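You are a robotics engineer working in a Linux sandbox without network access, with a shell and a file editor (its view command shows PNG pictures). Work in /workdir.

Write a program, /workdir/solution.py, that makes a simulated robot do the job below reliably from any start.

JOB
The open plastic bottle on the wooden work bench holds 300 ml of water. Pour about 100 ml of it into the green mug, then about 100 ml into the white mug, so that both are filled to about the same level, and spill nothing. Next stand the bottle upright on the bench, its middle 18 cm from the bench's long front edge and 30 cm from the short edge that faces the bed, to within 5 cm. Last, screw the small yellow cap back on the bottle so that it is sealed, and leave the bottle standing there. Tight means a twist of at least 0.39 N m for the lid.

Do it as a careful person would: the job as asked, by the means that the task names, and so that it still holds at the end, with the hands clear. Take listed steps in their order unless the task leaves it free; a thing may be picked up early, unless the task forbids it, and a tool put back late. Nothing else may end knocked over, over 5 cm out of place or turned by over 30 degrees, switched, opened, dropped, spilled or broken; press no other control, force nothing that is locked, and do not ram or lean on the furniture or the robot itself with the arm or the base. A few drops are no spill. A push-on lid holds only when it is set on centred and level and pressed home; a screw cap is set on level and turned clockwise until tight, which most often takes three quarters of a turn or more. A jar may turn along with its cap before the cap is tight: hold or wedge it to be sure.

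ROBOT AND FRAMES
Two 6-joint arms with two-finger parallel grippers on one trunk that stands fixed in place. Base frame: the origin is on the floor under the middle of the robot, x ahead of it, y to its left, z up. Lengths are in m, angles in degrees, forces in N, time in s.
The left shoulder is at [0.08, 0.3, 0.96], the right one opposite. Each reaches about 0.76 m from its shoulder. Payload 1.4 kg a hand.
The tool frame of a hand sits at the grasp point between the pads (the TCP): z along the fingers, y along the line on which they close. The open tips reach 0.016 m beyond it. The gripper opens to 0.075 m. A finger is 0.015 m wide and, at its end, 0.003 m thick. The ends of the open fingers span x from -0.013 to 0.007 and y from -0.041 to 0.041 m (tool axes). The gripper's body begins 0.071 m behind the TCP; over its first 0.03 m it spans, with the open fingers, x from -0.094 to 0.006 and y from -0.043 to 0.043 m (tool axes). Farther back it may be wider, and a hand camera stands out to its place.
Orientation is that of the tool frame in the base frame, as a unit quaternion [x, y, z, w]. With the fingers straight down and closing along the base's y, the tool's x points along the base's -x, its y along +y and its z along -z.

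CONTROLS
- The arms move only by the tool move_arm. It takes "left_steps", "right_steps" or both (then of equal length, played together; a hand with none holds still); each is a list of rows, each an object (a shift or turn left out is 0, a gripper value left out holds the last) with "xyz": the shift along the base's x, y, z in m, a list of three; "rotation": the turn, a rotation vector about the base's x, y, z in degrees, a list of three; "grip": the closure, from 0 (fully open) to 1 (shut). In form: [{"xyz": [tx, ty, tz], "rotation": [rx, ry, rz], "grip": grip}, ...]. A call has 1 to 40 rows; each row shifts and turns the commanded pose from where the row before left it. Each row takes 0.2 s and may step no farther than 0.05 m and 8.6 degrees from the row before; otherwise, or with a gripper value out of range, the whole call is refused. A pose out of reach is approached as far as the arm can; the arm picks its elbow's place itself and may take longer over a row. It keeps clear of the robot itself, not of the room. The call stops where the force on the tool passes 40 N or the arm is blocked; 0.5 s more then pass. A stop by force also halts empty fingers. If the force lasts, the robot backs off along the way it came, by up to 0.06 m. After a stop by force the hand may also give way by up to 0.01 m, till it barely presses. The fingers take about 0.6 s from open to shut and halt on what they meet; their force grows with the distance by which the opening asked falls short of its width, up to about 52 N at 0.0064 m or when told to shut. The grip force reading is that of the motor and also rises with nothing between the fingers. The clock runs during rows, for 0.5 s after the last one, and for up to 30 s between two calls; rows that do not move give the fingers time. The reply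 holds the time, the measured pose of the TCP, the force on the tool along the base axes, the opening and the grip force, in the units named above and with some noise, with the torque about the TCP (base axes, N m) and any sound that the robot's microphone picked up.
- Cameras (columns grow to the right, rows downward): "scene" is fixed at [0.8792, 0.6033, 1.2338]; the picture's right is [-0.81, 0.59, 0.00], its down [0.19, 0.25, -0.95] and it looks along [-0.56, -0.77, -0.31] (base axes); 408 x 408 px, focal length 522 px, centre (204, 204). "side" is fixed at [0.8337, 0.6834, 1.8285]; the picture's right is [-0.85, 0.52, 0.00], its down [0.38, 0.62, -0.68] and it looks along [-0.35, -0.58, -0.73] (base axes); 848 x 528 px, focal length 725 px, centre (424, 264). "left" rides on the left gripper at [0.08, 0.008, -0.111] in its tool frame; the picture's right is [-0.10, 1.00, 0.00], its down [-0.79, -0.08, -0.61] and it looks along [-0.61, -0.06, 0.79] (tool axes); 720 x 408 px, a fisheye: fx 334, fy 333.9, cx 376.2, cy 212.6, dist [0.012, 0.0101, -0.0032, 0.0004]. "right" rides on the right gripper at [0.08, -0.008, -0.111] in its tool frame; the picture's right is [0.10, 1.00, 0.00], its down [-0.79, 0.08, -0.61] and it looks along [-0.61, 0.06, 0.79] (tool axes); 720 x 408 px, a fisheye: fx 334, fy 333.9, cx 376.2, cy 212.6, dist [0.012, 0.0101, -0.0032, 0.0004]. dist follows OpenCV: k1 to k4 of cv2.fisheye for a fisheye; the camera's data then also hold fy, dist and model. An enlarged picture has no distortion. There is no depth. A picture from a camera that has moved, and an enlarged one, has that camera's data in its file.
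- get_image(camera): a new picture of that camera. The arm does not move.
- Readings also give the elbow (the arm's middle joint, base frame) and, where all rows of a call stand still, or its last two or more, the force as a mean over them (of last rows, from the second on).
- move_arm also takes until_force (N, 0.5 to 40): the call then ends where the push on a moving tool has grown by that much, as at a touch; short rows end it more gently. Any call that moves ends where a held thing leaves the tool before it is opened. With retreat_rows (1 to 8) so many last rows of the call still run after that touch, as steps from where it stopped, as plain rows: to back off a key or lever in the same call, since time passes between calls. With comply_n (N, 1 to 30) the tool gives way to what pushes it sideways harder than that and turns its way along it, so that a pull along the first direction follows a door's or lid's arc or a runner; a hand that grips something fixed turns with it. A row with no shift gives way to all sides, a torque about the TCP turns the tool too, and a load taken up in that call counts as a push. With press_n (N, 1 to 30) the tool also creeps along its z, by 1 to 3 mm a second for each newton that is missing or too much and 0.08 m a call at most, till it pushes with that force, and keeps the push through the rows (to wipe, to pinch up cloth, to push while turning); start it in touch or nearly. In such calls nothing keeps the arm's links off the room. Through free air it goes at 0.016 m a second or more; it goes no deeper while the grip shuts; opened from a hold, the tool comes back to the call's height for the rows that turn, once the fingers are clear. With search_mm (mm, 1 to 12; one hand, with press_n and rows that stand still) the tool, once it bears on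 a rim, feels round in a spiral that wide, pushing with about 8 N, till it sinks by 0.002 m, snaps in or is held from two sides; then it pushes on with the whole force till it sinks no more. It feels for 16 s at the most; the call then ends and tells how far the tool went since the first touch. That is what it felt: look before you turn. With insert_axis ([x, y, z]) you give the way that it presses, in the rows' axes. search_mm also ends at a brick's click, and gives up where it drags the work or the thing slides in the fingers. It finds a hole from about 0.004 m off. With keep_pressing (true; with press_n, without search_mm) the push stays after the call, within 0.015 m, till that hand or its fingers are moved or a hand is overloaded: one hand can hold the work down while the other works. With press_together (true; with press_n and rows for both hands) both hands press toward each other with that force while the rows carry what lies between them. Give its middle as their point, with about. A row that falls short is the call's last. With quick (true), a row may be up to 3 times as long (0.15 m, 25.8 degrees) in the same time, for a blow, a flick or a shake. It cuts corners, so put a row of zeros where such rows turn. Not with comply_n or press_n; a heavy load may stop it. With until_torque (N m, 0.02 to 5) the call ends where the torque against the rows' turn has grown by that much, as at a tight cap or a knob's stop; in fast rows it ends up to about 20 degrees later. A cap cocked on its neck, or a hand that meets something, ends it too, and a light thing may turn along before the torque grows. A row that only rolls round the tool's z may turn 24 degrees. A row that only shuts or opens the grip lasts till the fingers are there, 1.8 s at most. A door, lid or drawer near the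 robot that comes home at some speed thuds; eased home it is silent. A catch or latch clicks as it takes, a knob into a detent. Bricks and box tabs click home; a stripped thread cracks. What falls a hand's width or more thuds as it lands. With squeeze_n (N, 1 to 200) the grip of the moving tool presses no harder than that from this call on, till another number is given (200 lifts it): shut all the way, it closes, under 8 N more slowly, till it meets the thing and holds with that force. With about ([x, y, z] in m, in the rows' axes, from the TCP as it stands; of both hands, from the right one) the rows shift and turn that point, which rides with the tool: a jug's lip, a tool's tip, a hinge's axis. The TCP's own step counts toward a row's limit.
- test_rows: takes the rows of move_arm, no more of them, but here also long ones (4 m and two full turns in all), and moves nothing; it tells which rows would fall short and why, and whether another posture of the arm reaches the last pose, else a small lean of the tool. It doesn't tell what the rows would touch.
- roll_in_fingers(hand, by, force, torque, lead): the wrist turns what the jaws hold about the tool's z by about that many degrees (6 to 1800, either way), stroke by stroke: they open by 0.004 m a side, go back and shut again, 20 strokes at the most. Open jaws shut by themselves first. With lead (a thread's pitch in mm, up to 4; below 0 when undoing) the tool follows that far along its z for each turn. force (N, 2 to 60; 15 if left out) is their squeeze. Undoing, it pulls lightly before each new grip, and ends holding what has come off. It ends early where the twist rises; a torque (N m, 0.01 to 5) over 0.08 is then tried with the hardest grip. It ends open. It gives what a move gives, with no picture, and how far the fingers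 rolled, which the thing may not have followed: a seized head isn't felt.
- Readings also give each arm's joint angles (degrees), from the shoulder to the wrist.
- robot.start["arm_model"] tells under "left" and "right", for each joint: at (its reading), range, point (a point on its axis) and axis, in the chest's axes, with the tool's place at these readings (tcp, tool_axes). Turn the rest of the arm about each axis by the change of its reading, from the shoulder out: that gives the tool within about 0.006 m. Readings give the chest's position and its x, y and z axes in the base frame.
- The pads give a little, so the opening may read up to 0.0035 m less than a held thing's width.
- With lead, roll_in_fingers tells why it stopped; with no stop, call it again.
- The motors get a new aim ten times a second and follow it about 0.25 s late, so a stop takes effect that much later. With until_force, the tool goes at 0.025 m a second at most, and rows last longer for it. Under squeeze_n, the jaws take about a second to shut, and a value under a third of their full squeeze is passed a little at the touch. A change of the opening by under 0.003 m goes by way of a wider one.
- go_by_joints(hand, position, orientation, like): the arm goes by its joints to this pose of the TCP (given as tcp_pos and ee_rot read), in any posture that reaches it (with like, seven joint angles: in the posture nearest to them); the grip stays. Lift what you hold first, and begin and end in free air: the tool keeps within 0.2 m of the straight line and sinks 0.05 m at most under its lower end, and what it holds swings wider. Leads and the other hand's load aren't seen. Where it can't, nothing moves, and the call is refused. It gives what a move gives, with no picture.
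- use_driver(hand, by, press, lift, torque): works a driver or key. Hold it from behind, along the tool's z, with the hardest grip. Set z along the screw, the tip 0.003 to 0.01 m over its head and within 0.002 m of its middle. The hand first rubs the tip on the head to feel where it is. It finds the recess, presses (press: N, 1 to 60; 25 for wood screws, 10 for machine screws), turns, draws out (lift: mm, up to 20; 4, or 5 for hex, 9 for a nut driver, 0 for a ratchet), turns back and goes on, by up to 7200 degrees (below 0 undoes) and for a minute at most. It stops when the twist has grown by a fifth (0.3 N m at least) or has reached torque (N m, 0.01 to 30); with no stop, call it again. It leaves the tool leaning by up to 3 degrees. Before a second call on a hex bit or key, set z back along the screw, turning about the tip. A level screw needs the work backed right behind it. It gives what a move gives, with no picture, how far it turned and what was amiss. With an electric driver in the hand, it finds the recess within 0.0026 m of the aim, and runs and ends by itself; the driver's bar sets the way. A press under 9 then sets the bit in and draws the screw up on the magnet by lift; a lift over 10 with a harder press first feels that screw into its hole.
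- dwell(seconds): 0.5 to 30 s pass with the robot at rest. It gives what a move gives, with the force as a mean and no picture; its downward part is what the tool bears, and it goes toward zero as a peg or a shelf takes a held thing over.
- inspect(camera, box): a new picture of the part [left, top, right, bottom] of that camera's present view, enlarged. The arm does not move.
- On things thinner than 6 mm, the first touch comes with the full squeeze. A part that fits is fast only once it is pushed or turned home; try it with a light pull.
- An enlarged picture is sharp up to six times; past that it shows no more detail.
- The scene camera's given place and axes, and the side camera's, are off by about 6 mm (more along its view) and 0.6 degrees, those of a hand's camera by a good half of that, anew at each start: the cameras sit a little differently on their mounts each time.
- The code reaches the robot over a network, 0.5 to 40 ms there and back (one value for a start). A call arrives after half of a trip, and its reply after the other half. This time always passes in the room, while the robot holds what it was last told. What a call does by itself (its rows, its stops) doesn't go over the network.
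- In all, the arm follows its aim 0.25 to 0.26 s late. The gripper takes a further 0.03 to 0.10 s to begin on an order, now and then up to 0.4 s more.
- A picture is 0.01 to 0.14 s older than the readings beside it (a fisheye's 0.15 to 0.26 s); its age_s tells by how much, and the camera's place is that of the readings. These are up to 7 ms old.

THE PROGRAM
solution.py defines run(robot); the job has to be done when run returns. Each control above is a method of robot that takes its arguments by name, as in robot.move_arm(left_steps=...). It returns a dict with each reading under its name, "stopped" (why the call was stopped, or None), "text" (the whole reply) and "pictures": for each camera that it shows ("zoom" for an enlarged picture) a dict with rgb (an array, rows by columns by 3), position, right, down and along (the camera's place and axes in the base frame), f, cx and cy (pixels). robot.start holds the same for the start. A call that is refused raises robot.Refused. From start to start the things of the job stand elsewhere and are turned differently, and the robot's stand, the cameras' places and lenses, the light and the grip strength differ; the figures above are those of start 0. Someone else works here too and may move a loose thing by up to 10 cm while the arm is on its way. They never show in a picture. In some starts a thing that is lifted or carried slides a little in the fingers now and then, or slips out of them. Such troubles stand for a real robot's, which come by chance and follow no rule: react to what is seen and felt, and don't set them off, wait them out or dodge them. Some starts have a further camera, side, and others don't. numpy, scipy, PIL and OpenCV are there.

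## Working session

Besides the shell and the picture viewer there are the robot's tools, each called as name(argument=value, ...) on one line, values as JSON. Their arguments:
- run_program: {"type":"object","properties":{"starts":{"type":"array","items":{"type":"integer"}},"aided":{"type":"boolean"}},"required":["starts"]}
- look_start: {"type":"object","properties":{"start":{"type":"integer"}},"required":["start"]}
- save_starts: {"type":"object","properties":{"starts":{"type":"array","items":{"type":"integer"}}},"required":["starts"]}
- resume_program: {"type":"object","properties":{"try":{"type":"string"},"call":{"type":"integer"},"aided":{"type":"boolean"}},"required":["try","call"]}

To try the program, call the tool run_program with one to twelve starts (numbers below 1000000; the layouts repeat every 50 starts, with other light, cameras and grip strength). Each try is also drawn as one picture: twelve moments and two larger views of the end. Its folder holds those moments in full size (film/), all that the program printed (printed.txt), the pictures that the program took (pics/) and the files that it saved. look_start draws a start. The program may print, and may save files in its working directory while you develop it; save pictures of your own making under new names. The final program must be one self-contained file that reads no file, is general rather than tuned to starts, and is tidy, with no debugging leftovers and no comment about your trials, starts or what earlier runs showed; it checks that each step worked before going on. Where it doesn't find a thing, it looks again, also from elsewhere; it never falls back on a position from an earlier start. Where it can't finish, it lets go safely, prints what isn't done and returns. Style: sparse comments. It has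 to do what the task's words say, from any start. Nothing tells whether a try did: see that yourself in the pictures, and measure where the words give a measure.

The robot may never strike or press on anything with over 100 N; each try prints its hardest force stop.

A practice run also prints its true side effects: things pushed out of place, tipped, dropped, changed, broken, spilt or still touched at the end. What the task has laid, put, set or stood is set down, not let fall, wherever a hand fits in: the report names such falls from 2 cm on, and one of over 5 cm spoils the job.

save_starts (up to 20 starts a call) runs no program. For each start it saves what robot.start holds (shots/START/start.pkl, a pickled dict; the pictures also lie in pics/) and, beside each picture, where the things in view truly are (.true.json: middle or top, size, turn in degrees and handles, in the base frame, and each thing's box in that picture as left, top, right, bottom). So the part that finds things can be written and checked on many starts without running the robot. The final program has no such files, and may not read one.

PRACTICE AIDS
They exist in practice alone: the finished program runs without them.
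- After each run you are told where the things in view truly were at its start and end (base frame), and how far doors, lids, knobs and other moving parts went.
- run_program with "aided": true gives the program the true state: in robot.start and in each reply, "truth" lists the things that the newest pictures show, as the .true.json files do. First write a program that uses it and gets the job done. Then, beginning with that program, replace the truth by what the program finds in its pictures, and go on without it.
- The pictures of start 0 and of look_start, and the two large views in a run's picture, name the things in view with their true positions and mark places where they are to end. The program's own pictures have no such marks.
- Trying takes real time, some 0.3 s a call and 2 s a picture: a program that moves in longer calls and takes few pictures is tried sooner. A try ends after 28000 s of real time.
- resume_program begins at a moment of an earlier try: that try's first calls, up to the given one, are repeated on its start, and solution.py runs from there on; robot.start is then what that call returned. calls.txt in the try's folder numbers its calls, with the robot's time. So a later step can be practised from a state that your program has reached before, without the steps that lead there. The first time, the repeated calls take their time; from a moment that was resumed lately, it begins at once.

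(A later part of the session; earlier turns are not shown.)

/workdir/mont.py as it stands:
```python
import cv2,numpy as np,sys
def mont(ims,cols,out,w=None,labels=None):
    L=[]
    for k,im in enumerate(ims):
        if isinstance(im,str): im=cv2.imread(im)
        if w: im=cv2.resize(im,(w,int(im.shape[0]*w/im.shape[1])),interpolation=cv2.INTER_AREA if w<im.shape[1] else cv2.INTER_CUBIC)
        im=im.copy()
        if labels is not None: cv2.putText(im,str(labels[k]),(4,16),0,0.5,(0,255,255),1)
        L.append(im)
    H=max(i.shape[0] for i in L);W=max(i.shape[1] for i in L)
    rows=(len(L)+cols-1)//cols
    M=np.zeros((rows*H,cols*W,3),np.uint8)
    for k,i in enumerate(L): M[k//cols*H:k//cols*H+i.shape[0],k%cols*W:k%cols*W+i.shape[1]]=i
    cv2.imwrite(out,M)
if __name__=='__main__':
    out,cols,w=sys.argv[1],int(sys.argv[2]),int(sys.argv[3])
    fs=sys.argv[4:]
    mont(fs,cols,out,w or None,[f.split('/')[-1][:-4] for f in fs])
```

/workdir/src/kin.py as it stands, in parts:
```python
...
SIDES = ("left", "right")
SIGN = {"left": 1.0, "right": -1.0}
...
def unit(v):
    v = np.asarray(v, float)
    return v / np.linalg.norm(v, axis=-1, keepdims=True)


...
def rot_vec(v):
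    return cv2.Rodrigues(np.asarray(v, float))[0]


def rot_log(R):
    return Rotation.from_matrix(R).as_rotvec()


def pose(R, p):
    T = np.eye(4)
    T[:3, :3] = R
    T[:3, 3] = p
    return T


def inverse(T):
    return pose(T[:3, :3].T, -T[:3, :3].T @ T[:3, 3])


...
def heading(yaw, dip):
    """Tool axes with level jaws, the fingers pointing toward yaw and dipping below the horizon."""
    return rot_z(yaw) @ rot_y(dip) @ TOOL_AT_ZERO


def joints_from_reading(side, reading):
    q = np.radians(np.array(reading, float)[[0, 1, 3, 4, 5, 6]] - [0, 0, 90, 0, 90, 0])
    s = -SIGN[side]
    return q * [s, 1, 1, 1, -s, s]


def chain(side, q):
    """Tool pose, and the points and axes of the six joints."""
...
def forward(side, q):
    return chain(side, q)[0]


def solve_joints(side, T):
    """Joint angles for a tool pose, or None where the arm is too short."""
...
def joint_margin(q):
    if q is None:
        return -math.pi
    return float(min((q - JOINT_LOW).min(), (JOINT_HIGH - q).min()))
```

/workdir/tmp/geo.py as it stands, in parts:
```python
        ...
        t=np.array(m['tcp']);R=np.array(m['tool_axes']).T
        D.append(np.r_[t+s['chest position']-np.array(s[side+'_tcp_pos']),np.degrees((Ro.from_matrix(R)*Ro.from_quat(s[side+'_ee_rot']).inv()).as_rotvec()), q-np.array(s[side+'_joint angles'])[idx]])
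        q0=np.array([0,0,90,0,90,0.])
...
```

```bash
cd /workdir; cat > src/devlog.py <<'E'

import pickle
class Logged:
    def __init__(self, robot):
        self._r = robot; self.log = []; self.start = robot.start; self.Refused = robot.Refused
        self.log.append(('start', {}, self._strip(robot.start)))
    def _strip(self, o):
        d = {k: v for k, v in o.items() if k != 'pictures'}
        d['pictures'] = {c: {a: b for a, b in p.items() if a != 'rgb'} for c, p in o.get('pictures', {}).items()}
        return d
    def __getattr__(self, name):
        f = getattr(self._r, name)
        def g(**kw):
            try:
                o = f(**kw)
            except self._r.Refused as e:
                self.log.append((name, kw, {'refused': str(e)})); raise
            self.log.append((name, kw, self._strip(o)))
            return o
        return g
    def note(self, **kw):
        self.log[-1][2].setdefault('notes', {}).update(kw)
    def save(self):
        pickle.dump(self.log, open('log.pkl', 'wb'))
E
cat > tmp/exp1.py <<'E'

def rows_between(path):
    rows=[]
    for A,B in zip(path,path[1:]):
        rows.append({'xyz':(B[:3,3]-A[:3,3]).tolist(),'rotation':np.degrees(rot_log(B[:3,:3]@A[:3,:3].T)).tolist()})
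    return rows
def run(robot):
    robot=Logged(robot)
    try: main(robot)
    finally: robot.save()
def main(robot):
    s=robot.start
    cmd={a:pose(heading(0,math.pi/2),[0.397,0.3*SIGN[a],0.885]) for a in SIDES}
    def go(tg):
        n=1
        qs={a:(solve_joints(a,cmd[a]),solve_joints(a,tg[a])) for a in tg}
        for a,(q0,q1) in qs.items(): n=max(n,int(np.degrees(np.abs(q1-q0)).sum()/8)+1)
        R={a:rows_between([forward(a,q0+(q1-q0)*t) for t in np.linspace(0,1,n+1)])+[{}]*2 for a,(q0,q1) in qs.items()}
        for k in range(0,n+2,40):
            o=robot.move_arm(**{a+'_steps':r[k:k+40] for a,r in R.items()})
            if o['stopped']: print(o['stopped'])
        cmd.update(tg); robot.note(cmd=dict(cmd))
        return o
    go({a:pose(heading(0,math.radians(80)),[0.39,0.3*SIGN[a],1.04]) for a in SIDES})
    for k in range(3):
        o=robot.move_arm(left_steps=[{}],right_steps=[{}]); print(o['left_tcp_pos'],o['right_tcp_pos'])
    rng=np.random.default_rng(1)
    for k in range(26):
        tg={}
        for a in SIDES:
            while True:
                c=np.array([rng.uniform(0.2,0.55),SIGN[a]*rng.uniform(0.12,0.45),rng.uniform(1.04,1.3)])
                at=np.array([rng.uniform(0.6,0.9),rng.uniform(-0.1,0.5),0.76])
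                d=at-c; yaw=math.atan2(d[1],d[0]); dip=math.atan2(-d[2],math.hypot(d[0],d[1]))
                R=rot_vec(unit(d)*math.radians(rng.uniform(-100,100)*(k%3>0)))@heading(yaw,dip+math.radians(27))
                T=pose(R,c-R@[0.08,0,-0.111])
                q=solve_joints(a,T)
                if joint_margin(q)>0.08 and T[2,3]>1.04 and T[1,3]*SIGN[a]>0.1 and chain(a,q)[1][4][1]*SIGN[a]>0.12:
                    q0=solve_joints(a,cmd[a])
                    if min(forward(a,q0+(q-q0)*t)[2,3] for t in np.linspace(0,1,20))>1.03: break
            tg[a]=T
        go(tg)
        for a in SIDES: robot.get_image(camera=a)
E
cat src/kin.py src/devlog.py tmp/exp1.py > solution.py
```

```text
(no output)
```

run_program(starts=[0,7,9], aided=true)

```text
start 0: the program ran to its end; ended at 155 s after 82 calls; force stops 0; side effects: none; picture: runs/005_start0/film.png
truly, at the start (base frame, m): water bottle middle [0.532, -0.08, 0.866], turned -166.0 degrees; mug middle [0.434, 0.155, 0.807], turned -171.0 degrees; mug middle [0.403, -0.247, 0.807], turned -35.0 degrees; front of the bench top [0.41, 0.45, 0.76], turned -90.0 degrees; purple sleep mask middle [0.651, 0.28, 0.763], its own corners [[0.619, 0.355, 0.763], [0.591, 0.224, 0.763], [0.678, 0.208, 0.763], [0.705, 0.335, 0.763]], 91% lying open; lid middle [0.64, 0.08, 0.766], turned -90.0 degrees; purple sleep mask middle [0.646, 0.55, 0.763], its own corners [[0.59, 0.61, 0.763], [0.609, 0.478, 0.763], [0.696, 0.491, 0.763], [0.678, 0.62, 0.763]], 91% lying open; blue sleep mask middle [0.798, 0.217, 0.768], its own corners [[0.847, 0.219, 0.763], [0.847, 0.219, 0.768], [0.762, 0.24, 0.768], [0.762, 0.241, 0.763]], 46% lying open
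truly, at the end (base frame, m): water bottle middle [0.532, -0.08, 0.866], turned -166.0 degrees; mug middle [0.434, 0.155, 0.807], turned -171.0 degrees; mug middle [0.403, -0.247, 0.807], turned -35.0 degrees; purple sleep mask middle [0.651, 0.28, 0.763], its own corners [[0.619, 0.355, 0.763], [0.591, 0.224, 0.763], [0.678, 0.208, 0.763], [0.705, 0.335, 0.763]], 91% lying open; lid middle [0.64, 0.08, 0.766], turned -90.0 degrees
[0.3914, 0.2992, 1.034] [0.3889, -0.3033, 1.0349]
[0.3914, 0.2991, 1.0341] [0.3889, -0.3033, 1.0349]
[0.3915, 0.2991, 1.0341] [0.3889, -0.3033, 1.035]

start 7: the program ran to its end; ended at 154 s after 82 calls; force stops 0; side effects: none; picture: runs/005_start7/film.png
truly, at the start (base frame, m): water bottle middle [0.503, 0.07, 0.866], turned 28.0 degrees; mug middle [0.409, 0.211, 0.807], turned 154.0 degrees; mug middle [0.438, -0.195, 0.807], turned -110.0 degrees; front of the bench top [0.41, 0.45, 0.76], turned -90.0 degrees; purple sleep mask middle [0.651, 0.28, 0.763], its own corners [[0.619, 0.355, 0.763], [0.591, 0.224, 0.763], [0.678, 0.208, 0.763], [0.705, 0.335, 0.763]], 91% lying open; lid middle [0.64, 0.08, 0.766], turned -90.0 degrees; purple sleep mask middle [0.646, 0.55, 0.763], its own corners [[0.59, 0.61, 0.763], [0.609, 0.478, 0.763], [0.696, 0.491, 0.763], [0.678, 0.62, 0.763]], 91% lying open; blue sleep mask middle [0.798, 0.217, 0.768], its own corners [[0.847, 0.219, 0.763], [0.847, 0.219, 0.768], [0.762, 0.24, 0.768], [0.762, 0.241, 0.763]], 46% lying open
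truly, at the end (base frame, m): water bottle middle [0.503, 0.07, 0.866], turned 28.0 degrees; mug middle [0.409, 0.211, 0.807], turned 154.0 degrees; mug middle [0.438, -0.195, 0.807], turned -110.0 degrees; front of the bench top [0.41, 0.45, 0.76], turned -90.0 degrees; purple sleep mask middle [0.651, 0.28, 0.763], its own corners [[0.619, 0.355, 0.763], [0.591, 0.224, 0.763], [0.678, 0.208, 0.763], [0.705, 0.335, 0.763]], 91% lying open; lid middle [0.64, 0.08, 0.766], turned -90.0 degrees
[0.3918, 0.3032, 1.0358] [0.3914, -0.3023, 1.034]
[0.3918, 0.3032, 1.0359] [0.3914, -0.3023, 1.034]
[0.3918, 0.3032, 1.0359] [0.3914, -0.3023, 1.0341]

start 9: the program ran to its end; ended at 155 s after 82 calls; force stops 0; side effects: none; picture: runs/005_start9/film.png
truly, at the start (base frame, m): water bottle middle [0.542, 0.039, 0.866], turned -87.0 degrees; mug middle [0.408, 0.185, 0.807], turned -59.0 degrees; mug middle [0.535, -0.225, 0.807], turned 33.0 degrees; front of the bench top [0.46, 0.4, 0.76], turned -90.0 degrees; right bench drawer middle [0.578, 0.179, 0.646], slid to 0.0 (shut 0.0, open 0.39); purple sleep mask middle [0.701, 0.23, 0.763], its own corners [[0.669, 0.305, 0.763], [0.641, 0.174, 0.763], [0.728, 0.158, 0.763], [0.755, 0.285, 0.763]], 91% lying open; purple sleep mask middle [0.696, 0.5, 0.763], its own corners [[0.64, 0.56, 0.763], [0.659, 0.428, 0.763], [0.746, 0.441, 0.763], [0.728, 0.57, 0.763]], 91% lying open; lid middle [0.69, 0.03, 0.766], turned -90.0 degrees
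truly, at the end (base frame, m): water bottle middle [0.542, 0.039, 0.866], turned -87.0 degrees; mug middle [0.408, 0.185, 0.807], turned -59.0 degrees; mug middle [0.535, -0.225, 0.807], turned 33.0 degrees; front of the bench top [0.46, 0.4, 0.76], turned -90.0 degrees; purple sleep mask middle [0.701, 0.23, 0.763], its own corners [[0.669, 0.305, 0.763], [0.641, 0.174, 0.763], [0.728, 0.158, 0.763], [0.755, 0.285, 0.763]], 91% lying open
truly, parts that move: right bench drawer slides from 0 (shut) to 390 (open) mm: 0 at the start, 0 to 0 on the way, 0 at the end
[0.3879, 0.3028, 1.0387] [0.3907, -0.3035, 1.0332]
[0.3879, 0.3028, 1.0387] [0.3907, -0.3035, 1.0332]
[0.3879, 0.3028, 1.0388] [0.3907, -0.3035, 1.0333]
```

```bash
cd /workdir; ls runs runs/*start7
```

```text
runs:
004_start4
004_start5
005_start0
005_start7
005_start9

runs/005_start7:
calls.txt
film
film.png
log.pkl
pics
printed.txt
solution.py
```

```bash
cd /workdir; python3 mont.py tmp/a.jpg 3 560 $(ls runs/005_start7/pics/*.png | sed -n 5,16p); cat > tmp/t2.py <<'E'
import sys;sys.path.insert(0,'src')
from kin import *
import pickle
np.set_printoptions(precision=1,suppress=True,linewidth=170)
L=pickle.load(open('runs/005_start7/log.pkl','rb'))
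for n,kw,o in L[:50]:
    if n=='move_arm' and 'notes' in o:
        a='left'
        q=joints_from_reading(a,o[a+'_joint angles']);c=o['notes']['cmd'][a]
        print(np.degrees(q),np.degrees(q-solve_joints(a,c)),(o[a+'_tcp_pos']-c[:3,3])*1000,o[a+'_ft_force'],o[a+'_wrist_torque'])
E
python3 tmp/t2.py
```

```text
[  0.4  15.9 -17.4  82.    0.2   0.3] [ 0.4  0.7  0.  -0.2  0.2  0.3] [ 1.8  3.4 -4.2] [0.8, 0.5, -1.7] [0.04, -0.02, 0.0]
[  5.    6.1  -9.9  72.4 -22.3  43.9] [ 0.1  0.8 -0.7  0.5  0.6 -0.1] [ 1.6  2.3 -1.2] [3.5, -0.5, 1.5] [0.01, 0.01, 0.06]
[ -9.5 -28.3  11.4  59.8   6.3  74.1] [ 1.5 -0.1 -0.2  0.1 -1.6  0.6] [0.2 2.7 0.6] [2.2, 0.7, 2.4] [-0.04, 0.07, -0.02]
[-32.8   1.2  -0.8  66.3  15.8  -5.1] [ 0.4 -0.7  0.7 -0.5  0.1  0.5] [0.2 3.1 0.8] [-1.7, 4.0, -2.5] [-0.04, 0.03, -0.03]
[-12.9  -4.5   6.1  55.3   1.4  -1.5] [ 0.2  0.3 -0.3  0.2  0.3  0.1] [ 1.3  1.9 -0.5] [2.9, -0.5, 2.3] [0.02, 0.04, 0.07]
[  -3.8  -24.1   21.9   40.3  -13.8 -104.4] [ 0.5  0.6 -1.1  1.2 -0.   0.6] [ 0.5  2.6 -0.1] [0.6, -1.3, -0.8] [0.06, 0.02, 0.02]
[ 19.9 -18.8  35.1  32.7 -48.  -58.8] [ 0.3  0.3 -1.4  1.5  0.6  0.3] [1.4 2.9 3.5] [1.2, -0.1, 0.8] [0.05, 0.03, 0.09]
[-18.2   9.7 -23.7  81.5   6.6 -16. ] [ 0.5 -0.4  0.2 -0.1 -0.1 -0.1] [-0.1  3.   1.6] [-2.6, 2.1, -3.0] [-0.08, 0.01, 0.0]
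[ 27.1 -12.6  31.9  37.9 -52.3 -58.8] [ 0.2  0.8 -1.3  1.6  0.7  1.2] [ 1.2  3.1 -0.5] [2.5, 1.2, 0.8] [0.05, 0.05, -0.02]
[ 18.8  -1.   13.9  56.2 -52.6 -34.6] [ 0.7 -0.2 -0.4  0.7  0.2 -0.1] [-0.9  3.7  2.2] [-2.1, -1.7, -1.8] [-0.04, 0.0, -0.01]
[ 19.6  -6.3  10.7  59.9 -28.   43.2] [ 0.4  0.4  0.3 -0.4 -0.6 -0. ] [ 1.1  0.2 -2.6] [0.5, -1.4, -1.7] [-0.05, -0.03, 0.04]
[ 32.6  -5.8  -6.2  69.9 -38.5 -50.1] [ 0.1  0.7 -0.7  0.7  0.6  0.9] [ 0.7  2.6 -1.4] [-1.2, -3.1, -3.6] [0.1, -0.03, 0.01]
[ 29.4  12.8  -0.7  53.1 -42.1 -41.5] [ 0.3 -0.4 -1.2  0.9  0.8 -0.2] [-0.2  3.9  5.7] [0.9, 0.6, 1.2] [-0.05, 0.05, 0.03]
[ 12.2  18.1 -19.4  63.2  -9.   16. ] [ 0.6 -0.3  0.  -0.1 -0.2 -0.2] [-1.   3.9  2.1] [-3.1, -0.5, -1.3] [-0.07, -0.01, -0.03]
[  4.2  11.4 -27.   72.8 -10.1 -51.2] [ 0.6  1.2 -1.1  0.9  0.3  0.8] [ 2.2  5.  -3.7] [0.3, 0.5, -1.9] [0.03, -0.04, -0.04]
[ 55.2  12.   12.3  53.8 -64.9 -31.1] [-0.1  0.2 -1.4  0.9  0.8  0.4] [1.5 2.  2.7] [0.5, 0.1, 1.7] [0.02, 0.1, 0.02]
```

View /workdir/tmp/a.jpg

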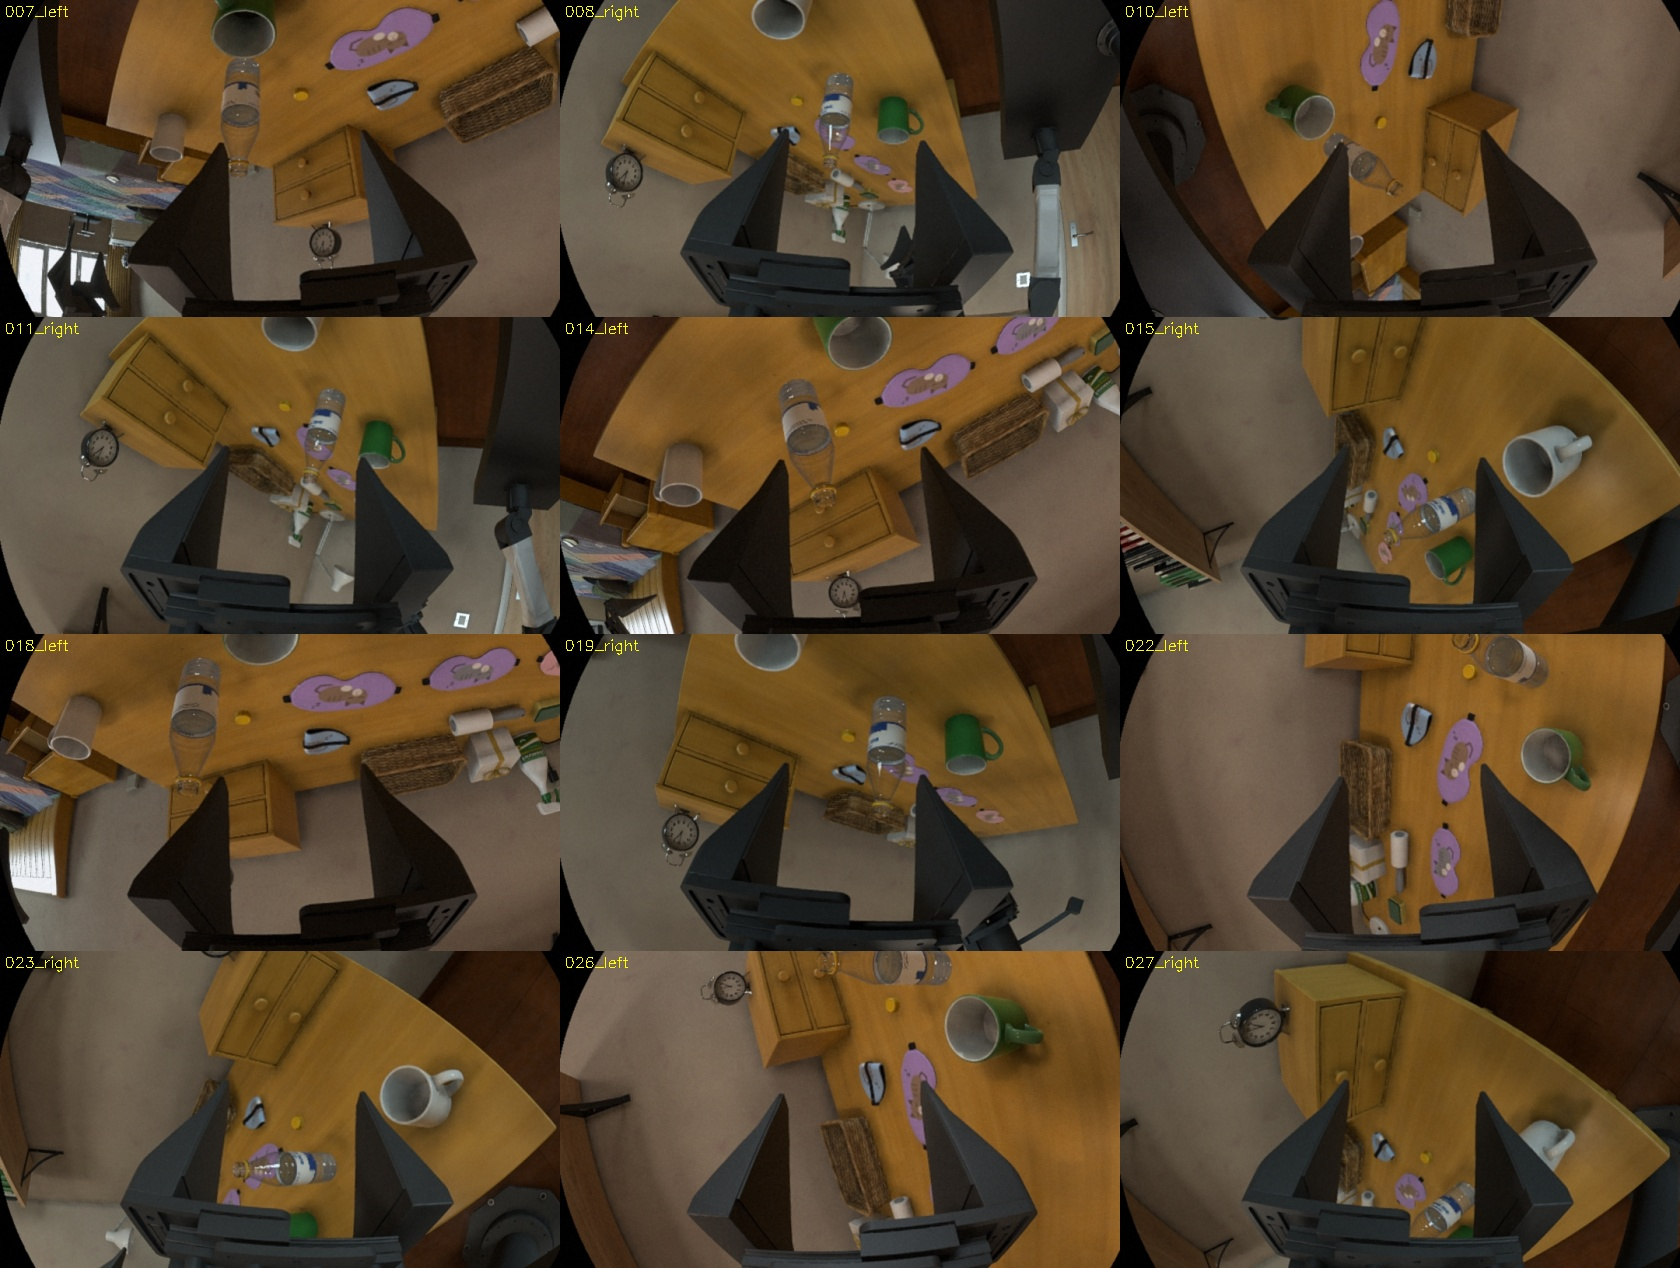

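```bash
cd /workdir; cat > tmp/sfm.py <<'E'
import sys;sys.path.insert(0,'src')
from kin import *
import pickle,scipy.sparse as sp
np.set_printoptions(precision=2,suppress=True,linewidth=170)
run=sys.argv[1]
L=pickle.load(open(run+'/log.pkl','rb'))
V=[];last=L[0][2];cmd=None
for k,(n,kw,o) in enumerate(L):
    if n=='move_arm': last=o; cmd=o.get('notes',{}).get('cmd',cmd)
    if n=='get_image':
        a=kw['camera'];p=o['pictures'][a]
        V.append(dict(side=a,im=cv2.imread(f'{run}/pics/{k:03d}_{a}.png'),p=p,q=joints_from_reading(a,last[a+'_joint angles']),cmd=cmd[a],read=last,truth=o.get('truth'),
             T=pose(Rotation.from_matrix(np.c_[p['right'],p['down'],p['along']]).as_matrix(),p['position'])))
def rays(p,uv):
    x=(uv[:,0]-p['cx'])/p['f'];y=(uv[:,1]-p['cy'])/p['fy'];r=np.hypot(x,y);t=r.copy();k=p['dist']
    for _ in range(8): t=r/(1+k[0]*t**2+k[1]*t**4+k[2]*t**6+k[3]*t**8)
    return np.c_[np.sin(t)*x/r,np.sin(t)*y/r,np.cos(t)]
sift=cv2.SIFT_create(1500,contrastThreshold=0.012,enable_precise_upscale=True)
for a in SIDES:
    st=np.array([cv2.GaussianBlur(v['im'],(0,0),1)[...,2].astype(float)-cv2.GaussianBlur(v['im'],(0,0),1)[...,0] for v in V if v['side']==a])
    m=(st.max(0)-st.min(0)>25).astype(np.uint8); m=cv2.erode(cv2.medianBlur(m,9),np.ones((13,13)))
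    cv2.imwrite(f'tmp/mask_{a}.png',m*255)
    for v in V:
        if v['side']!=a: continue
        g=cv2.cvtColor(v['im'],cv2.COLOR_BGR2GRAY)
        kp,d=sift.detectAndCompute(g,m)
        v['uv']=np.array([k.pt for k in kp]);v['d']=np.sqrt(d/d.sum(1,keepdims=True));v['b']=rays(v['p'],v['uv']);v['sz']=np.array([k.size for k in kp])
print([len(v['uv']) for v in V])
M=[]
for i in range(len(V)):
    for j in range(i):
        S=V[i]['d']@V[j]['d'].T
        b=S.argmax(1);top=np.partition(S,-2,axis=1)[:,-2:];d=np.sqrt(np.maximum(2-2*top,0))
        ok=(S.argmax(0)[b]==np.arange(len(b)))&(d[:,1]<0.8*d[:,0])
        ii=np.where(ok)[0];jj=b[ok]
        ri=V[i]['b'][ii]@V[i]['T'][:3,:3].T;rj=V[j]['b'][jj]@V[j]['T'][:3,:3].T
        t=unit(V[i]['T'][:3,3]-V[j]['T'][:3,3]);e=np.abs((unit(np.cross(t,ri))*rj).sum(1))
        ok=e<0.2;ii=ii[ok];jj=jj[ok]
        if len(ii)<14: continue
        bi=V[i]['b'][ii];bj=V[j]['b'][jj]
        E,inl=cv2.findEssentialMat(bi[:,:2]/bi[:,2:],bj[:,:2]/bj[:,2:],np.eye(3),cv2.USAC_MAGSAC,0.999,1.5/334)
        if E is None or inl.sum()<12: continue
        inl=inl.ravel()>0;M.append((i,j,ii[inl],jj[inl]))
print(len(M),'pairs',np.median([len(m[2]) for m in M]))
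off=np.cumsum([0]+[len(v['uv']) for v in V])
A=np.concatenate([off[i]+a for i,j,a,b in M]);B=np.concatenate([off[j]+b for i,j,a,b in M])
n,lab=sp.csgraph.connected_components(sp.coo_matrix((np.ones(len(A)),(A,B)),shape=(off[-1],)*2),directed=False)
view=np.repeat(np.arange(len(V)),np.diff(off));bb=np.concatenate([v['b'] for v in V]);sz=np.concatenate([v['sz'] for v in V]);uv=np.concatenate([v['uv'] for v in V])
cnt=np.bincount(lab);keep=cnt[lab]>=3
view,bb,lab,sz,uv=view[keep],bb[keep],np.unique(lab[keep],return_inverse=True)[1],sz[keep],uv[keep]
NP=lab.max()+1;print(NP,'tracks',len(lab),'obs')
R=np.array([v['T'][:3,:3] for v in V]);C=np.array([v['T'][:3,3] for v in V]);R0=R.copy();C0=C.copy()
w=np.einsum('nij,nj->ni',R[view],bb);P=np.eye(3)-w[:,:,None]*w[:,None]*0.999
H=np.zeros((NP,3,3));g=np.zeros((NP,3));np.add.at(H,lab,P);np.add.at(g,lab,np.einsum('nij,nj->ni',P,C[view]+w*0.6));X=np.linalg.solve(H,g[...,None])[...,0]
def skew(v):
    z=np.zeros(len(v));return np.stack([z,-v[:,2],v[:,1],v[:,2],z,-v[:,0],-v[:,1],v[:,0],z],1).reshape(-1,3,3)
sg=np.hypot(0.3,sz*0.08)/334
for it,sc in enumerate([60]*3+[30]*3+[15]*3+[8]*3+[4]*4+[2]*14):
    w=np.einsum('nij,nj->ni',R[view],bb);d=X[lab]-C[view];D=np.linalg.norm(d,axis=1);u=d/D[:,None]
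    r=(u-w)/sg[:,None];e=np.linalg.norm(r,axis=1);W=1/(1+(e/sc)**2)
    Jx=(np.eye(3)-u[:,:,None]*u[:,None])/(D*sg)[:,None,None];Jc=np.concatenate([skew(w)/sg[:,None,None],-Jx],2)
    s=W[:,None,None] if sc<=2 else np.sqrt(W)[:,None,None];Jx=Jx*s;Jc=Jc*s;r=r*s[:,0]
    Hx=np.zeros((NP,3,3))+np.eye(3)*30;np.add.at(Hx,lab,Jx.transpose(0,2,1)@Jx);gx=np.zeros((NP,3));np.add.at(gx,lab,np.einsum('nij,ni->nj',Jx,r))
    Hc=np.zeros((len(V),6,6));np.add.at(Hc,view,Jc.transpose(0,2,1)@Jc);gc=np.zeros((len(V),6));np.add.at(gc,view,np.einsum('nij,ni->nj',Jc,r))
    pr=1/np.r_[[0.06]*3,[0.008]*3]**2
    Hc+=np.diag(pr);gc+=pr*np.c_[rot_log(R@R0.transpose(0,2,1)),C-C0]
    Wm=np.zeros((NP,len(V),6,3));np.add.at(Wm,(lab,view),Jc.transpose(0,2,1)@Jx);Wm=Wm.reshape(NP,-1,3)
    Hi=np.linalg.inv(Hx);Y=Wm@Hi
    import scipy.linalg as sl
    S=sl.block_diag(*Hc)-Y.transpose(1,0,2).reshape(6*len(V),-1)@Wm.transpose(1,0,2).reshape(6*len(V),-1).T
    dc=-np.linalg.solve(S,gc.ravel()-np.einsum('pij,pj->i',Y,gx));dx=-np.einsum('pij,pj->pi',Hi,gx+np.einsum('pij,i->pj',Wm,dc))
    dc=dc.reshape(-1,6);R=Rotation.from_rotvec(dc[:,:3]).as_matrix()@R;C+=dc[:,3:];X+=dx
print('med px',np.median(e*sg*334),'inl',(e<3).mean())
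ninl=np.bincount(view,e<3,len(V))
for k,v in enumerate(V): v['S']=pose(R[k],C[k]);v['n']=ninl[k];v.pop('d');v.pop('im')
print(ninl)
pickle.dump((V,X,np.bincount(lab,e<3),np.linalg.inv(S)),open(run+'/sfm.pkl','wb'))
if len(sys.argv)>2:
  for a in SIDES:
    for v in V[:30]:
        if v['side']==a:
            F=forward(a,v['q']);Tt=v['S']@inverse(v['T'])@F
            print(a[0],np.degrees(v['q']).round(),'world',np.degrees(rot_log(Tt[:3,:3]@F[:3,:3].T)),'tool',np.degrees(rot_log(F[:3,:3].T@Tt[:3,:3])),(1000*(Tt-F)[:3,3]).round(1),v['n'])
E
time python3 tmp/sfm.py runs/005_start7 v
```

```text
[ WARN:0@0.309] global loadsave.cpp:275 findDecoder imread_('runs/005_start7/pics/006_left.png'): can't open/read file: check file path/integrity
[ WARN:0@0.310] global loadsave.cpp:275 findDecoder imread_('runs/005_start7/pics/007_right.png'): can't open/read file: check file path/integrity
[ WARN:0@0.310] global loadsave.cpp:275 findDecoder imread_('runs/005_start7/pics/009_left.png'): can't open/read file: check file path/integrity
[ WARN:0@0.310] global loadsave.cpp:275 findDecoder imread_('runs/005_start7/pics/010_right.png'): can't open/read file: check file path/integrity
[ WARN:0@0.310] global loadsave.cpp:275 findDecoder imread_('runs/005_start7/pics/012_left.png'): can't open/read file: check file path/integrity
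[ WARN:0@0.310] global loadsave.cpp:275 findDecoder imread_('runs/005_start7/pics/013_right.png'): can't open/read file: check file path/integrity
[ WARN:0@0.310] global loadsave.cpp:275 findDecoder imread_('runs/005_start7/pics/015_left.png'): can't open/read file: check file path/integrity
[ WARN:0@0.310] global loadsave.cpp:275 findDecoder imread_('runs/005_start7/pics/016_right.png'): can't open/read file: check file path/integrity
[ WARN:0@0.330] global loadsave.cpp:275 findDecoder imread_('runs/005_start7/pics/021_left.png'): can't open/read file: check file path/integrity
[ WARN:0@0.330] global loadsave.cpp:275 findDecoder imread_('runs/005_start7/pics/022_right.png'): can't open/read file: check file path/integrity
[ WARN:0@0.330] global loadsave.cpp:275 findDecoder imread_('runs/005_start7/pics/024_left.png'): can't open/read file: check file path/integrity
[ WARN:0@0.330] global loadsave.cpp:275 findDecoder imread_('runs/005_start7/pics/025_right.png'): can't open/read file: check file path/integrity
[ WARN:0@0.330] global loadsave.cpp:275 findDecoder imread_('runs/005_start7/pics/027_left.png'): can't open/read file: check file path/integrity
[ WARN:0@0.330] global loadsave.cpp:275 findDecoder imread_('runs/005_start7/pics/028_right.png'): can't open/read file: check file path/integrity
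[ WARN:0@0.349] global loadsave.cpp:275 findDecoder imread_('runs/005_start7/pics/033_left.png'): can't open/read file: check file path/integrity
[ WARN:0@0.349] global loadsave.cpp:275 findDecoder imread_('runs/005_start7/pics/034_right.png'): can't open/read file: check file path/integrity
[ WARN:0@0.349] global loadsave.cpp:275 findDecoder imread_('runs/005_start7/pics/036_left.png'): can't open/read file: check file path/integrity
[ WARN:0@0.349] global loadsave.cpp:275 findDecoder imread_('runs/005_start7/pics/037_right.png'): can't open/read file: check file path/integrity
[ WARN:0@0.349] global loadsave.cpp:275 findDecoder imread_('runs/005_start7/pics/039_left.png'): can't open/read file: check file path/integrity
[ WARN:0@0.349] global loadsave.cpp:275 findDecoder imread_('runs/005_start7/pics/040_right.png'): can't open/read file: check file path/integrity
[ WARN:0@0.349] global loadsave.cpp:275 findDecoder imread_('runs/005_start7/pics/042_left.png'): can't open/read file: check file path/integrity
[ WARN:0@0.350] global loadsave.cpp:275 findDecoder imread_('runs/005_start7/pics/043_right.png'): can't open/read file: check file path/integrity
[ WARN:0@0.350] global loadsave.cpp:275 findDecoder imread_('runs/005_start7/pics/045_left.png'): can't open/read file: check file path/integrity
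[ WARN:0@0.350] global loadsave.cpp:275 findDecoder imread_('runs/005_start7/pics/046_right.png'): can't open/read file: check file path/integrity
[ WARN:0@0.368] global loadsave.cpp:275 findDecoder imread_('runs/005_start7/pics/051_left.png'): can't open/read file: check file path/integrity
[ WARN:0@0.368] global loadsave.cpp:275 findDecoder imread_('runs/005_start7/pics/052_right.png'): can't open/read file: check file path/integrity
[ WARN:0@0.368] global loadsave.cpp:275 findDecoder imread_('runs/005_start7/pics/054_left.png'): can't open/read file: check file path/integrity
[ WARN:0@0.369] global loadsave.cpp:275 findDecoder imread_('runs/005_start7/pics/055_right.png'): can't open/read file: check file path/integrity
[ WARN:0@0.369] global loadsave.cpp:275 findDecoder imread_('runs/005_start7/pics/057_left.png'): can't open/read file: check file path/integrity
[ WARN:0@0.369] global loadsave.cpp:275 findDecoder imread_('runs/005_start7/pics/058_right.png'): can't open/read file: check file path/integrity
[ WARN:0@0.369] global loadsave.cpp:275 findDecoder imread_('runs/005_start7/pics/060_left.png'): can't open/read file: check file path/integrity
[ WARN:0@0.369] global loadsave.cpp:275 findDecoder imread_('runs/005_start7/pics/061_right.png'): can't open/read file: check file path/integrity
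[ WARN:0@0.387] global loadsave.cpp:275 findDecoder imread_('runs/005_start7/pics/066_left.png'): can't open/read file: check file path/integrity
[ WARN:0@0.387] global loadsave.cpp:275 findDecoder imread_('runs/005_start7/pics/067_right.png'): can't open/read file: check file path/integrity
[ WARN:0@0.387] global loadsave.cpp:275 findDecoder imread_('runs/005_start7/pics/069_left.png'): can't open/read file: check file path/integrity
[ WARN:0@0.387] global loadsave.cpp:275 findDecoder imread_('runs/005_start7/pics/070_right.png'): can't open/read file: check file path/integrity
[ WARN:0@0.388] global loadsave.cpp:275 findDecoder imread_('runs/005_start7/pics/072_left.png'): can't open/read file: check file path/integrity
[ WARN:0@0.388] global loadsave.cpp:275 findDecoder imread_('runs/005_start7/pics/073_right.png'): can't open/read file: check file path/integrity
[ WARN:0@0.388] global loadsave.cpp:275 findDecoder imread_('runs/005_start7/pics/075_left.png'): can't open/read file: check file path/integrity
[ WARN:0@0.388] global loadsave.cpp:275 findDecoder imread_('runs/005_start7/pics/076_right.png'): can't open/read file: check file path/integrity
[ WARN:0@0.388] global loadsave.cpp:275 findDecoder imread_('runs/005_start7/pics/078_left.png'): can't open/read file: check file path/integrity
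[ WARN:0@0.388] global loadsave.cpp:275 findDecoder imread_('runs/005_start7/pics/079_right.png'): can't open/read file: check file path/integrity
Traceback (most recent call last):
  File "/workdir/tmp/sfm.py", line 20, in <module>
    st=np.array([cv2.GaussianBlur(v['im'],(0,0),1)[...,2].astype(float)-cv2.GaussianBlur(v['im'],(0,0),1)[...,0] for v in V if v['side']==a])
                 ~~~~~~~~~~~~~~~~^^^^^^^^^^^^^^^^^
cv2.error: OpenCV(4.12.0) /io/opencv/modules/imgproc/src/smooth.dispatch.cpp:618: error: (-215:Assertion failed) !_src.empty() in function 'GaussianBlur'


real	0m0.582s
user	0m0.552s
sys	0m0.116s
```

```bash
cd /workdir; ls runs/005_start7/pics/*.png | wc -l; ls runs/005_start7/pics/*.png | xargs -n1 basename | tr '\n' ' '; head -14 runs/005_start7/calls.txt
```

```text
56
000_left.png 000_right.png 000_scene.png 000_side.png 007_left.png 008_right.png 010_left.png 011_right.png 014_left.png 015_right.png 018_left.png 019_right.png 022_left.png 023_right.png 026_left.png 027_right.png 030_left.png 031_right.png 034_left.png 035_right.png 037_left.png 038_right.png 041_left.png 042_right.png 044_left.png 045_right.png 048_left.png 049_right.png 052_left.png 053_right.png 055_left.png 056_right.png 059_left.png 060_right.png 063_left.png 064_right.png 067_left.png 068_right.png 070_left.png 071_right.png 074_left.png 075_right.png 077_left.png 078_right.png 081_left.png 082_right.png 084_left.png 085_right.png 088_left.png 089_right.png 091_left.png 092_right.png 095_left.png 096_right.png 099_left.png 100_right.png 1 2.4 s move_arm
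2 3.1 s move_arm
3 3.8 s move_arm
4 4.6 s move_arm
5 8.7 s move_arm
6 8.8 s get_image
7 8.8 s get_image
8 13.3 s move_arm
9 13.4 s get_image
10 13.4 s get_image
11 18.4 s move_arm
12 18.4 s get_image
13 18.4 s get_image
14 25.0 s move_arm
```

```bash
cd /workdir; python3 - <<'E'
s=open('tmp/sfm.py').read()
s=s.replace("V=[];","import glob;files=[f for f in sorted(glob.glob(run+'/pics/*.png')) if '/000_' not in f]\nV=[];").replace("cv2.imread(f'{run}/pics/{k:03d}_{a}.png')","cv2.imread(files[len(V)])")
open('tmp/sfm.py','w').write(s)
E
time python3 tmp/sfm.py runs/005_start7 v 2>&1 | tail -42
```

```text
[1196, 940, 733, 986, 1220, 706, 1150, 772, 813, 631, 853, 743, 1059, 891, 849, 924, 753, 874, 1237, 889, 671, 912, 609, 971, 1193, 870, 790, 939, 763, 1059, 1153, 926, 962, 790, 1082, 924, 1063, 690, 811, 739, 1122, 782, 1103, 711, 767, 912, 1066, 761, 1041, 1075, 597, 699]
801 pairs 39.0
1908 tracks 15699 obs
med px 0.741113878219957 inl 0.6055799732467037
[201. 204. 123. 262. 278. 147. 246. 125. 166.  93. 162. 114. 274. 204. 213. 196. 172. 195. 195. 126. 173. 216. 166. 224. 267. 239. 201. 158. 130. 216. 164. 205. 225.
 182. 210. 202. 270. 151. 101. 108. 126. 121. 218. 103.  65. 174. 284. 166. 240. 238. 138. 130.]
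l [  5.   6. -10.  72. -22.  44.] world [ 2.05 -0.45 -1.31] tool [-0.88  1.08  2.04] [ 0.  -2.   0.1] 201.0
l [-10. -28.  11.  60.   6.  74.] world [ 2.64 -0.35 -0.68] tool [-0.52  1.21  2.41] [-1.2 -0.3 -2.6] 123.0
l [-33.   1.  -1.  66.  16.  -5.] world [ 3.46 -0.78 -1.2 ] tool [-2.62  0.29  2.66] [ 2.5  4.3 -0.4] 278.0
l [-13.  -4.   6.  55.   1.  -2.] world [ 3.07 -0.31 -1.11] tool [-1.97  0.27  2.61] [ 1.   2.3 -0.4] 246.0
l [  -4.  -24.   22.   40.  -14. -104.] world [ 2.92  0.15 -0.42] tool [-0.54 -1.65  2.39] [-0.3  1.4 -5.2] 166.0
l [ 20. -19.  35.  33. -48. -59.] world [ 1.93 -0.19 -0.26] tool [-0.97 -0.76  1.52] [ 2.8 -0.2 -1.9] 162.0
l [-18.  10. -24.  82.   7. -16.] world [ 2.99 -0.31 -1.18] tool [-2.28 -0.26  2.27] [0.3 4.5 0. ] 274.0
l [ 27. -13.  32.  38. -52. -59.] world [ 1.7  -0.09 -0.54] tool [-0.89 -0.57  1.44] [ 2.8 -0.1 -1.4] 213.0
l [ 19.  -1.  14.  56. -53. -35.] world [ 1.96 -0.57 -0.43] tool [-1.21 -0.74  1.54] [ 1.6 -1.1 -1.9] 172.0
l [ 20.  -6.  11.  60. -28.  43.] world [ 1.65 -0.28 -1.02] tool [-0.64  0.6   1.75] [ 0.8 -1.6 -0. ] 195.0
l [ 33.  -6.  -6.  70. -38. -50.] world [ 1.51  0.14 -0.66] tool [-0.7  -0.44  1.43] [-1.8  1.1 -2.1] 173.0
l [ 29.  13.  -1.  53. -42. -42.] world [ 1.51  0.14 -0.68] tool [-0.95 -0.39  1.3 ] [1.5 2.6 0.4] 166.0
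l [ 12.  18. -19.  63.  -9.  16.] world [ 1.84  0.23 -0.94] tool [-1.11  0.42  1.7 ] [0.3 3.8 2.2] 267.0
l [  4.  11. -27.  73. -10. -51.] world [ 2.6   0.47 -0.69] tool [-1.64 -1.04  1.92] [-1.4  4.2  0.3] 201.0
l [ 55.  12.  12.  54. -65. -31.] world [ 0.84 -0.04 -0.67] tool [-0.45  0.17  0.96] [ 4.6 -1.8  0.8] 130.0
r [ 18. -15.  -1.  78.  19. -32.] world [-2.77  0.23  1.64] tool [ 0.29  2.38 -2.17] [-4.8 -4.4 -4.3] 204.0
r [ 10. -21.   9.  65.  17. -41.] world [-2.61  0.69  1.59] tool [-0.49  2.1  -2.28] [-5.  -1.4 -5.4] 262.0
r [  4. -22.  38.  17.  16. -95.] world [-2.64  1.15  0.56] tool [-2.02  0.74 -1.99] [-1.7  2.3 -7.2] 147.0
r [ 36. -11.  14.  50.  -2.   3.] world [-3.85 -0.08  1.55] tool [ 1.71  2.   -3.22] [-1.  -5.7 -5.4] 125.0
r [ 46. -27.  43.  16. -40. -87.] world [-4.96  0.5   0.38] tool [-1.15  1.4  -4.66] [ 2.  -0.  -3.3] 93.0
r [ -4.  -4.  19.  26.  10. -96.] world [-2.12  1.76  1.01] tool [-2.06  0.48 -2.03] [-2.1  3.9 -6.1] 114.0
r [ -8.  -7.   4.  66.  30. -45.] world [-1.54  0.91  1.75] tool [-0.77  1.72 -1.65] [-4.8  1.6 -4.7] 204.0
r [ 1.  2. -9. 74. 32. -2.] world [-1.86  0.39  1.6 ] tool [ 1.04  1.57 -1.62] [-5.3 -1.5 -4.3] 196.0
r [ 13.  -4.   4.  46.   3. -58.] world [-2.93  1.29  1.19] tool [-1.17  1.98 -2.53] [-3.3 -1.4 -4.2] 195.0
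r [36. -7.  5. 60. -5.  7.] world [-3.87  0.03  1.74] tool [ 1.9   1.82 -3.33] [-1.8 -5.9 -5.5] 126.0
r [ 21.  -4. -14.  77.  13. -22.] world [-3.06  0.27  1.9 ] tool [ 0.56  2.38 -2.65] [-4.8 -3.3 -3.4] 216.0
r [  6. -40.  39.  39.   8. -78.] world [-2.64  1.33  1.11] tool [-1.76  1.05 -2.4 ] [-2.4  1.1 -7.3] 224.0
r [ 16. -12.   4.  65.  17. -26.] world [-2.82  0.39  1.55] tool [ 0.38  2.28 -2.27] [-4.1 -4.1 -5. ] 239.0
r [  6. -10.  -4.  68.  30.  53.] world [-2.37  0.28  1.45] tool [ 2.01  0.21 -1.93] [-6.4  0.2 -8.3] 158.0
r [ 23.  -5.   8.  46.  13. -24.] world [-3.21  0.26  1.21] tool [ 0.39  2.42 -2.4 ] [-1.7 -4.  -5.1] 216.0
real	0m17.085s
user	0m31.073s
sys	0m0.669s
```

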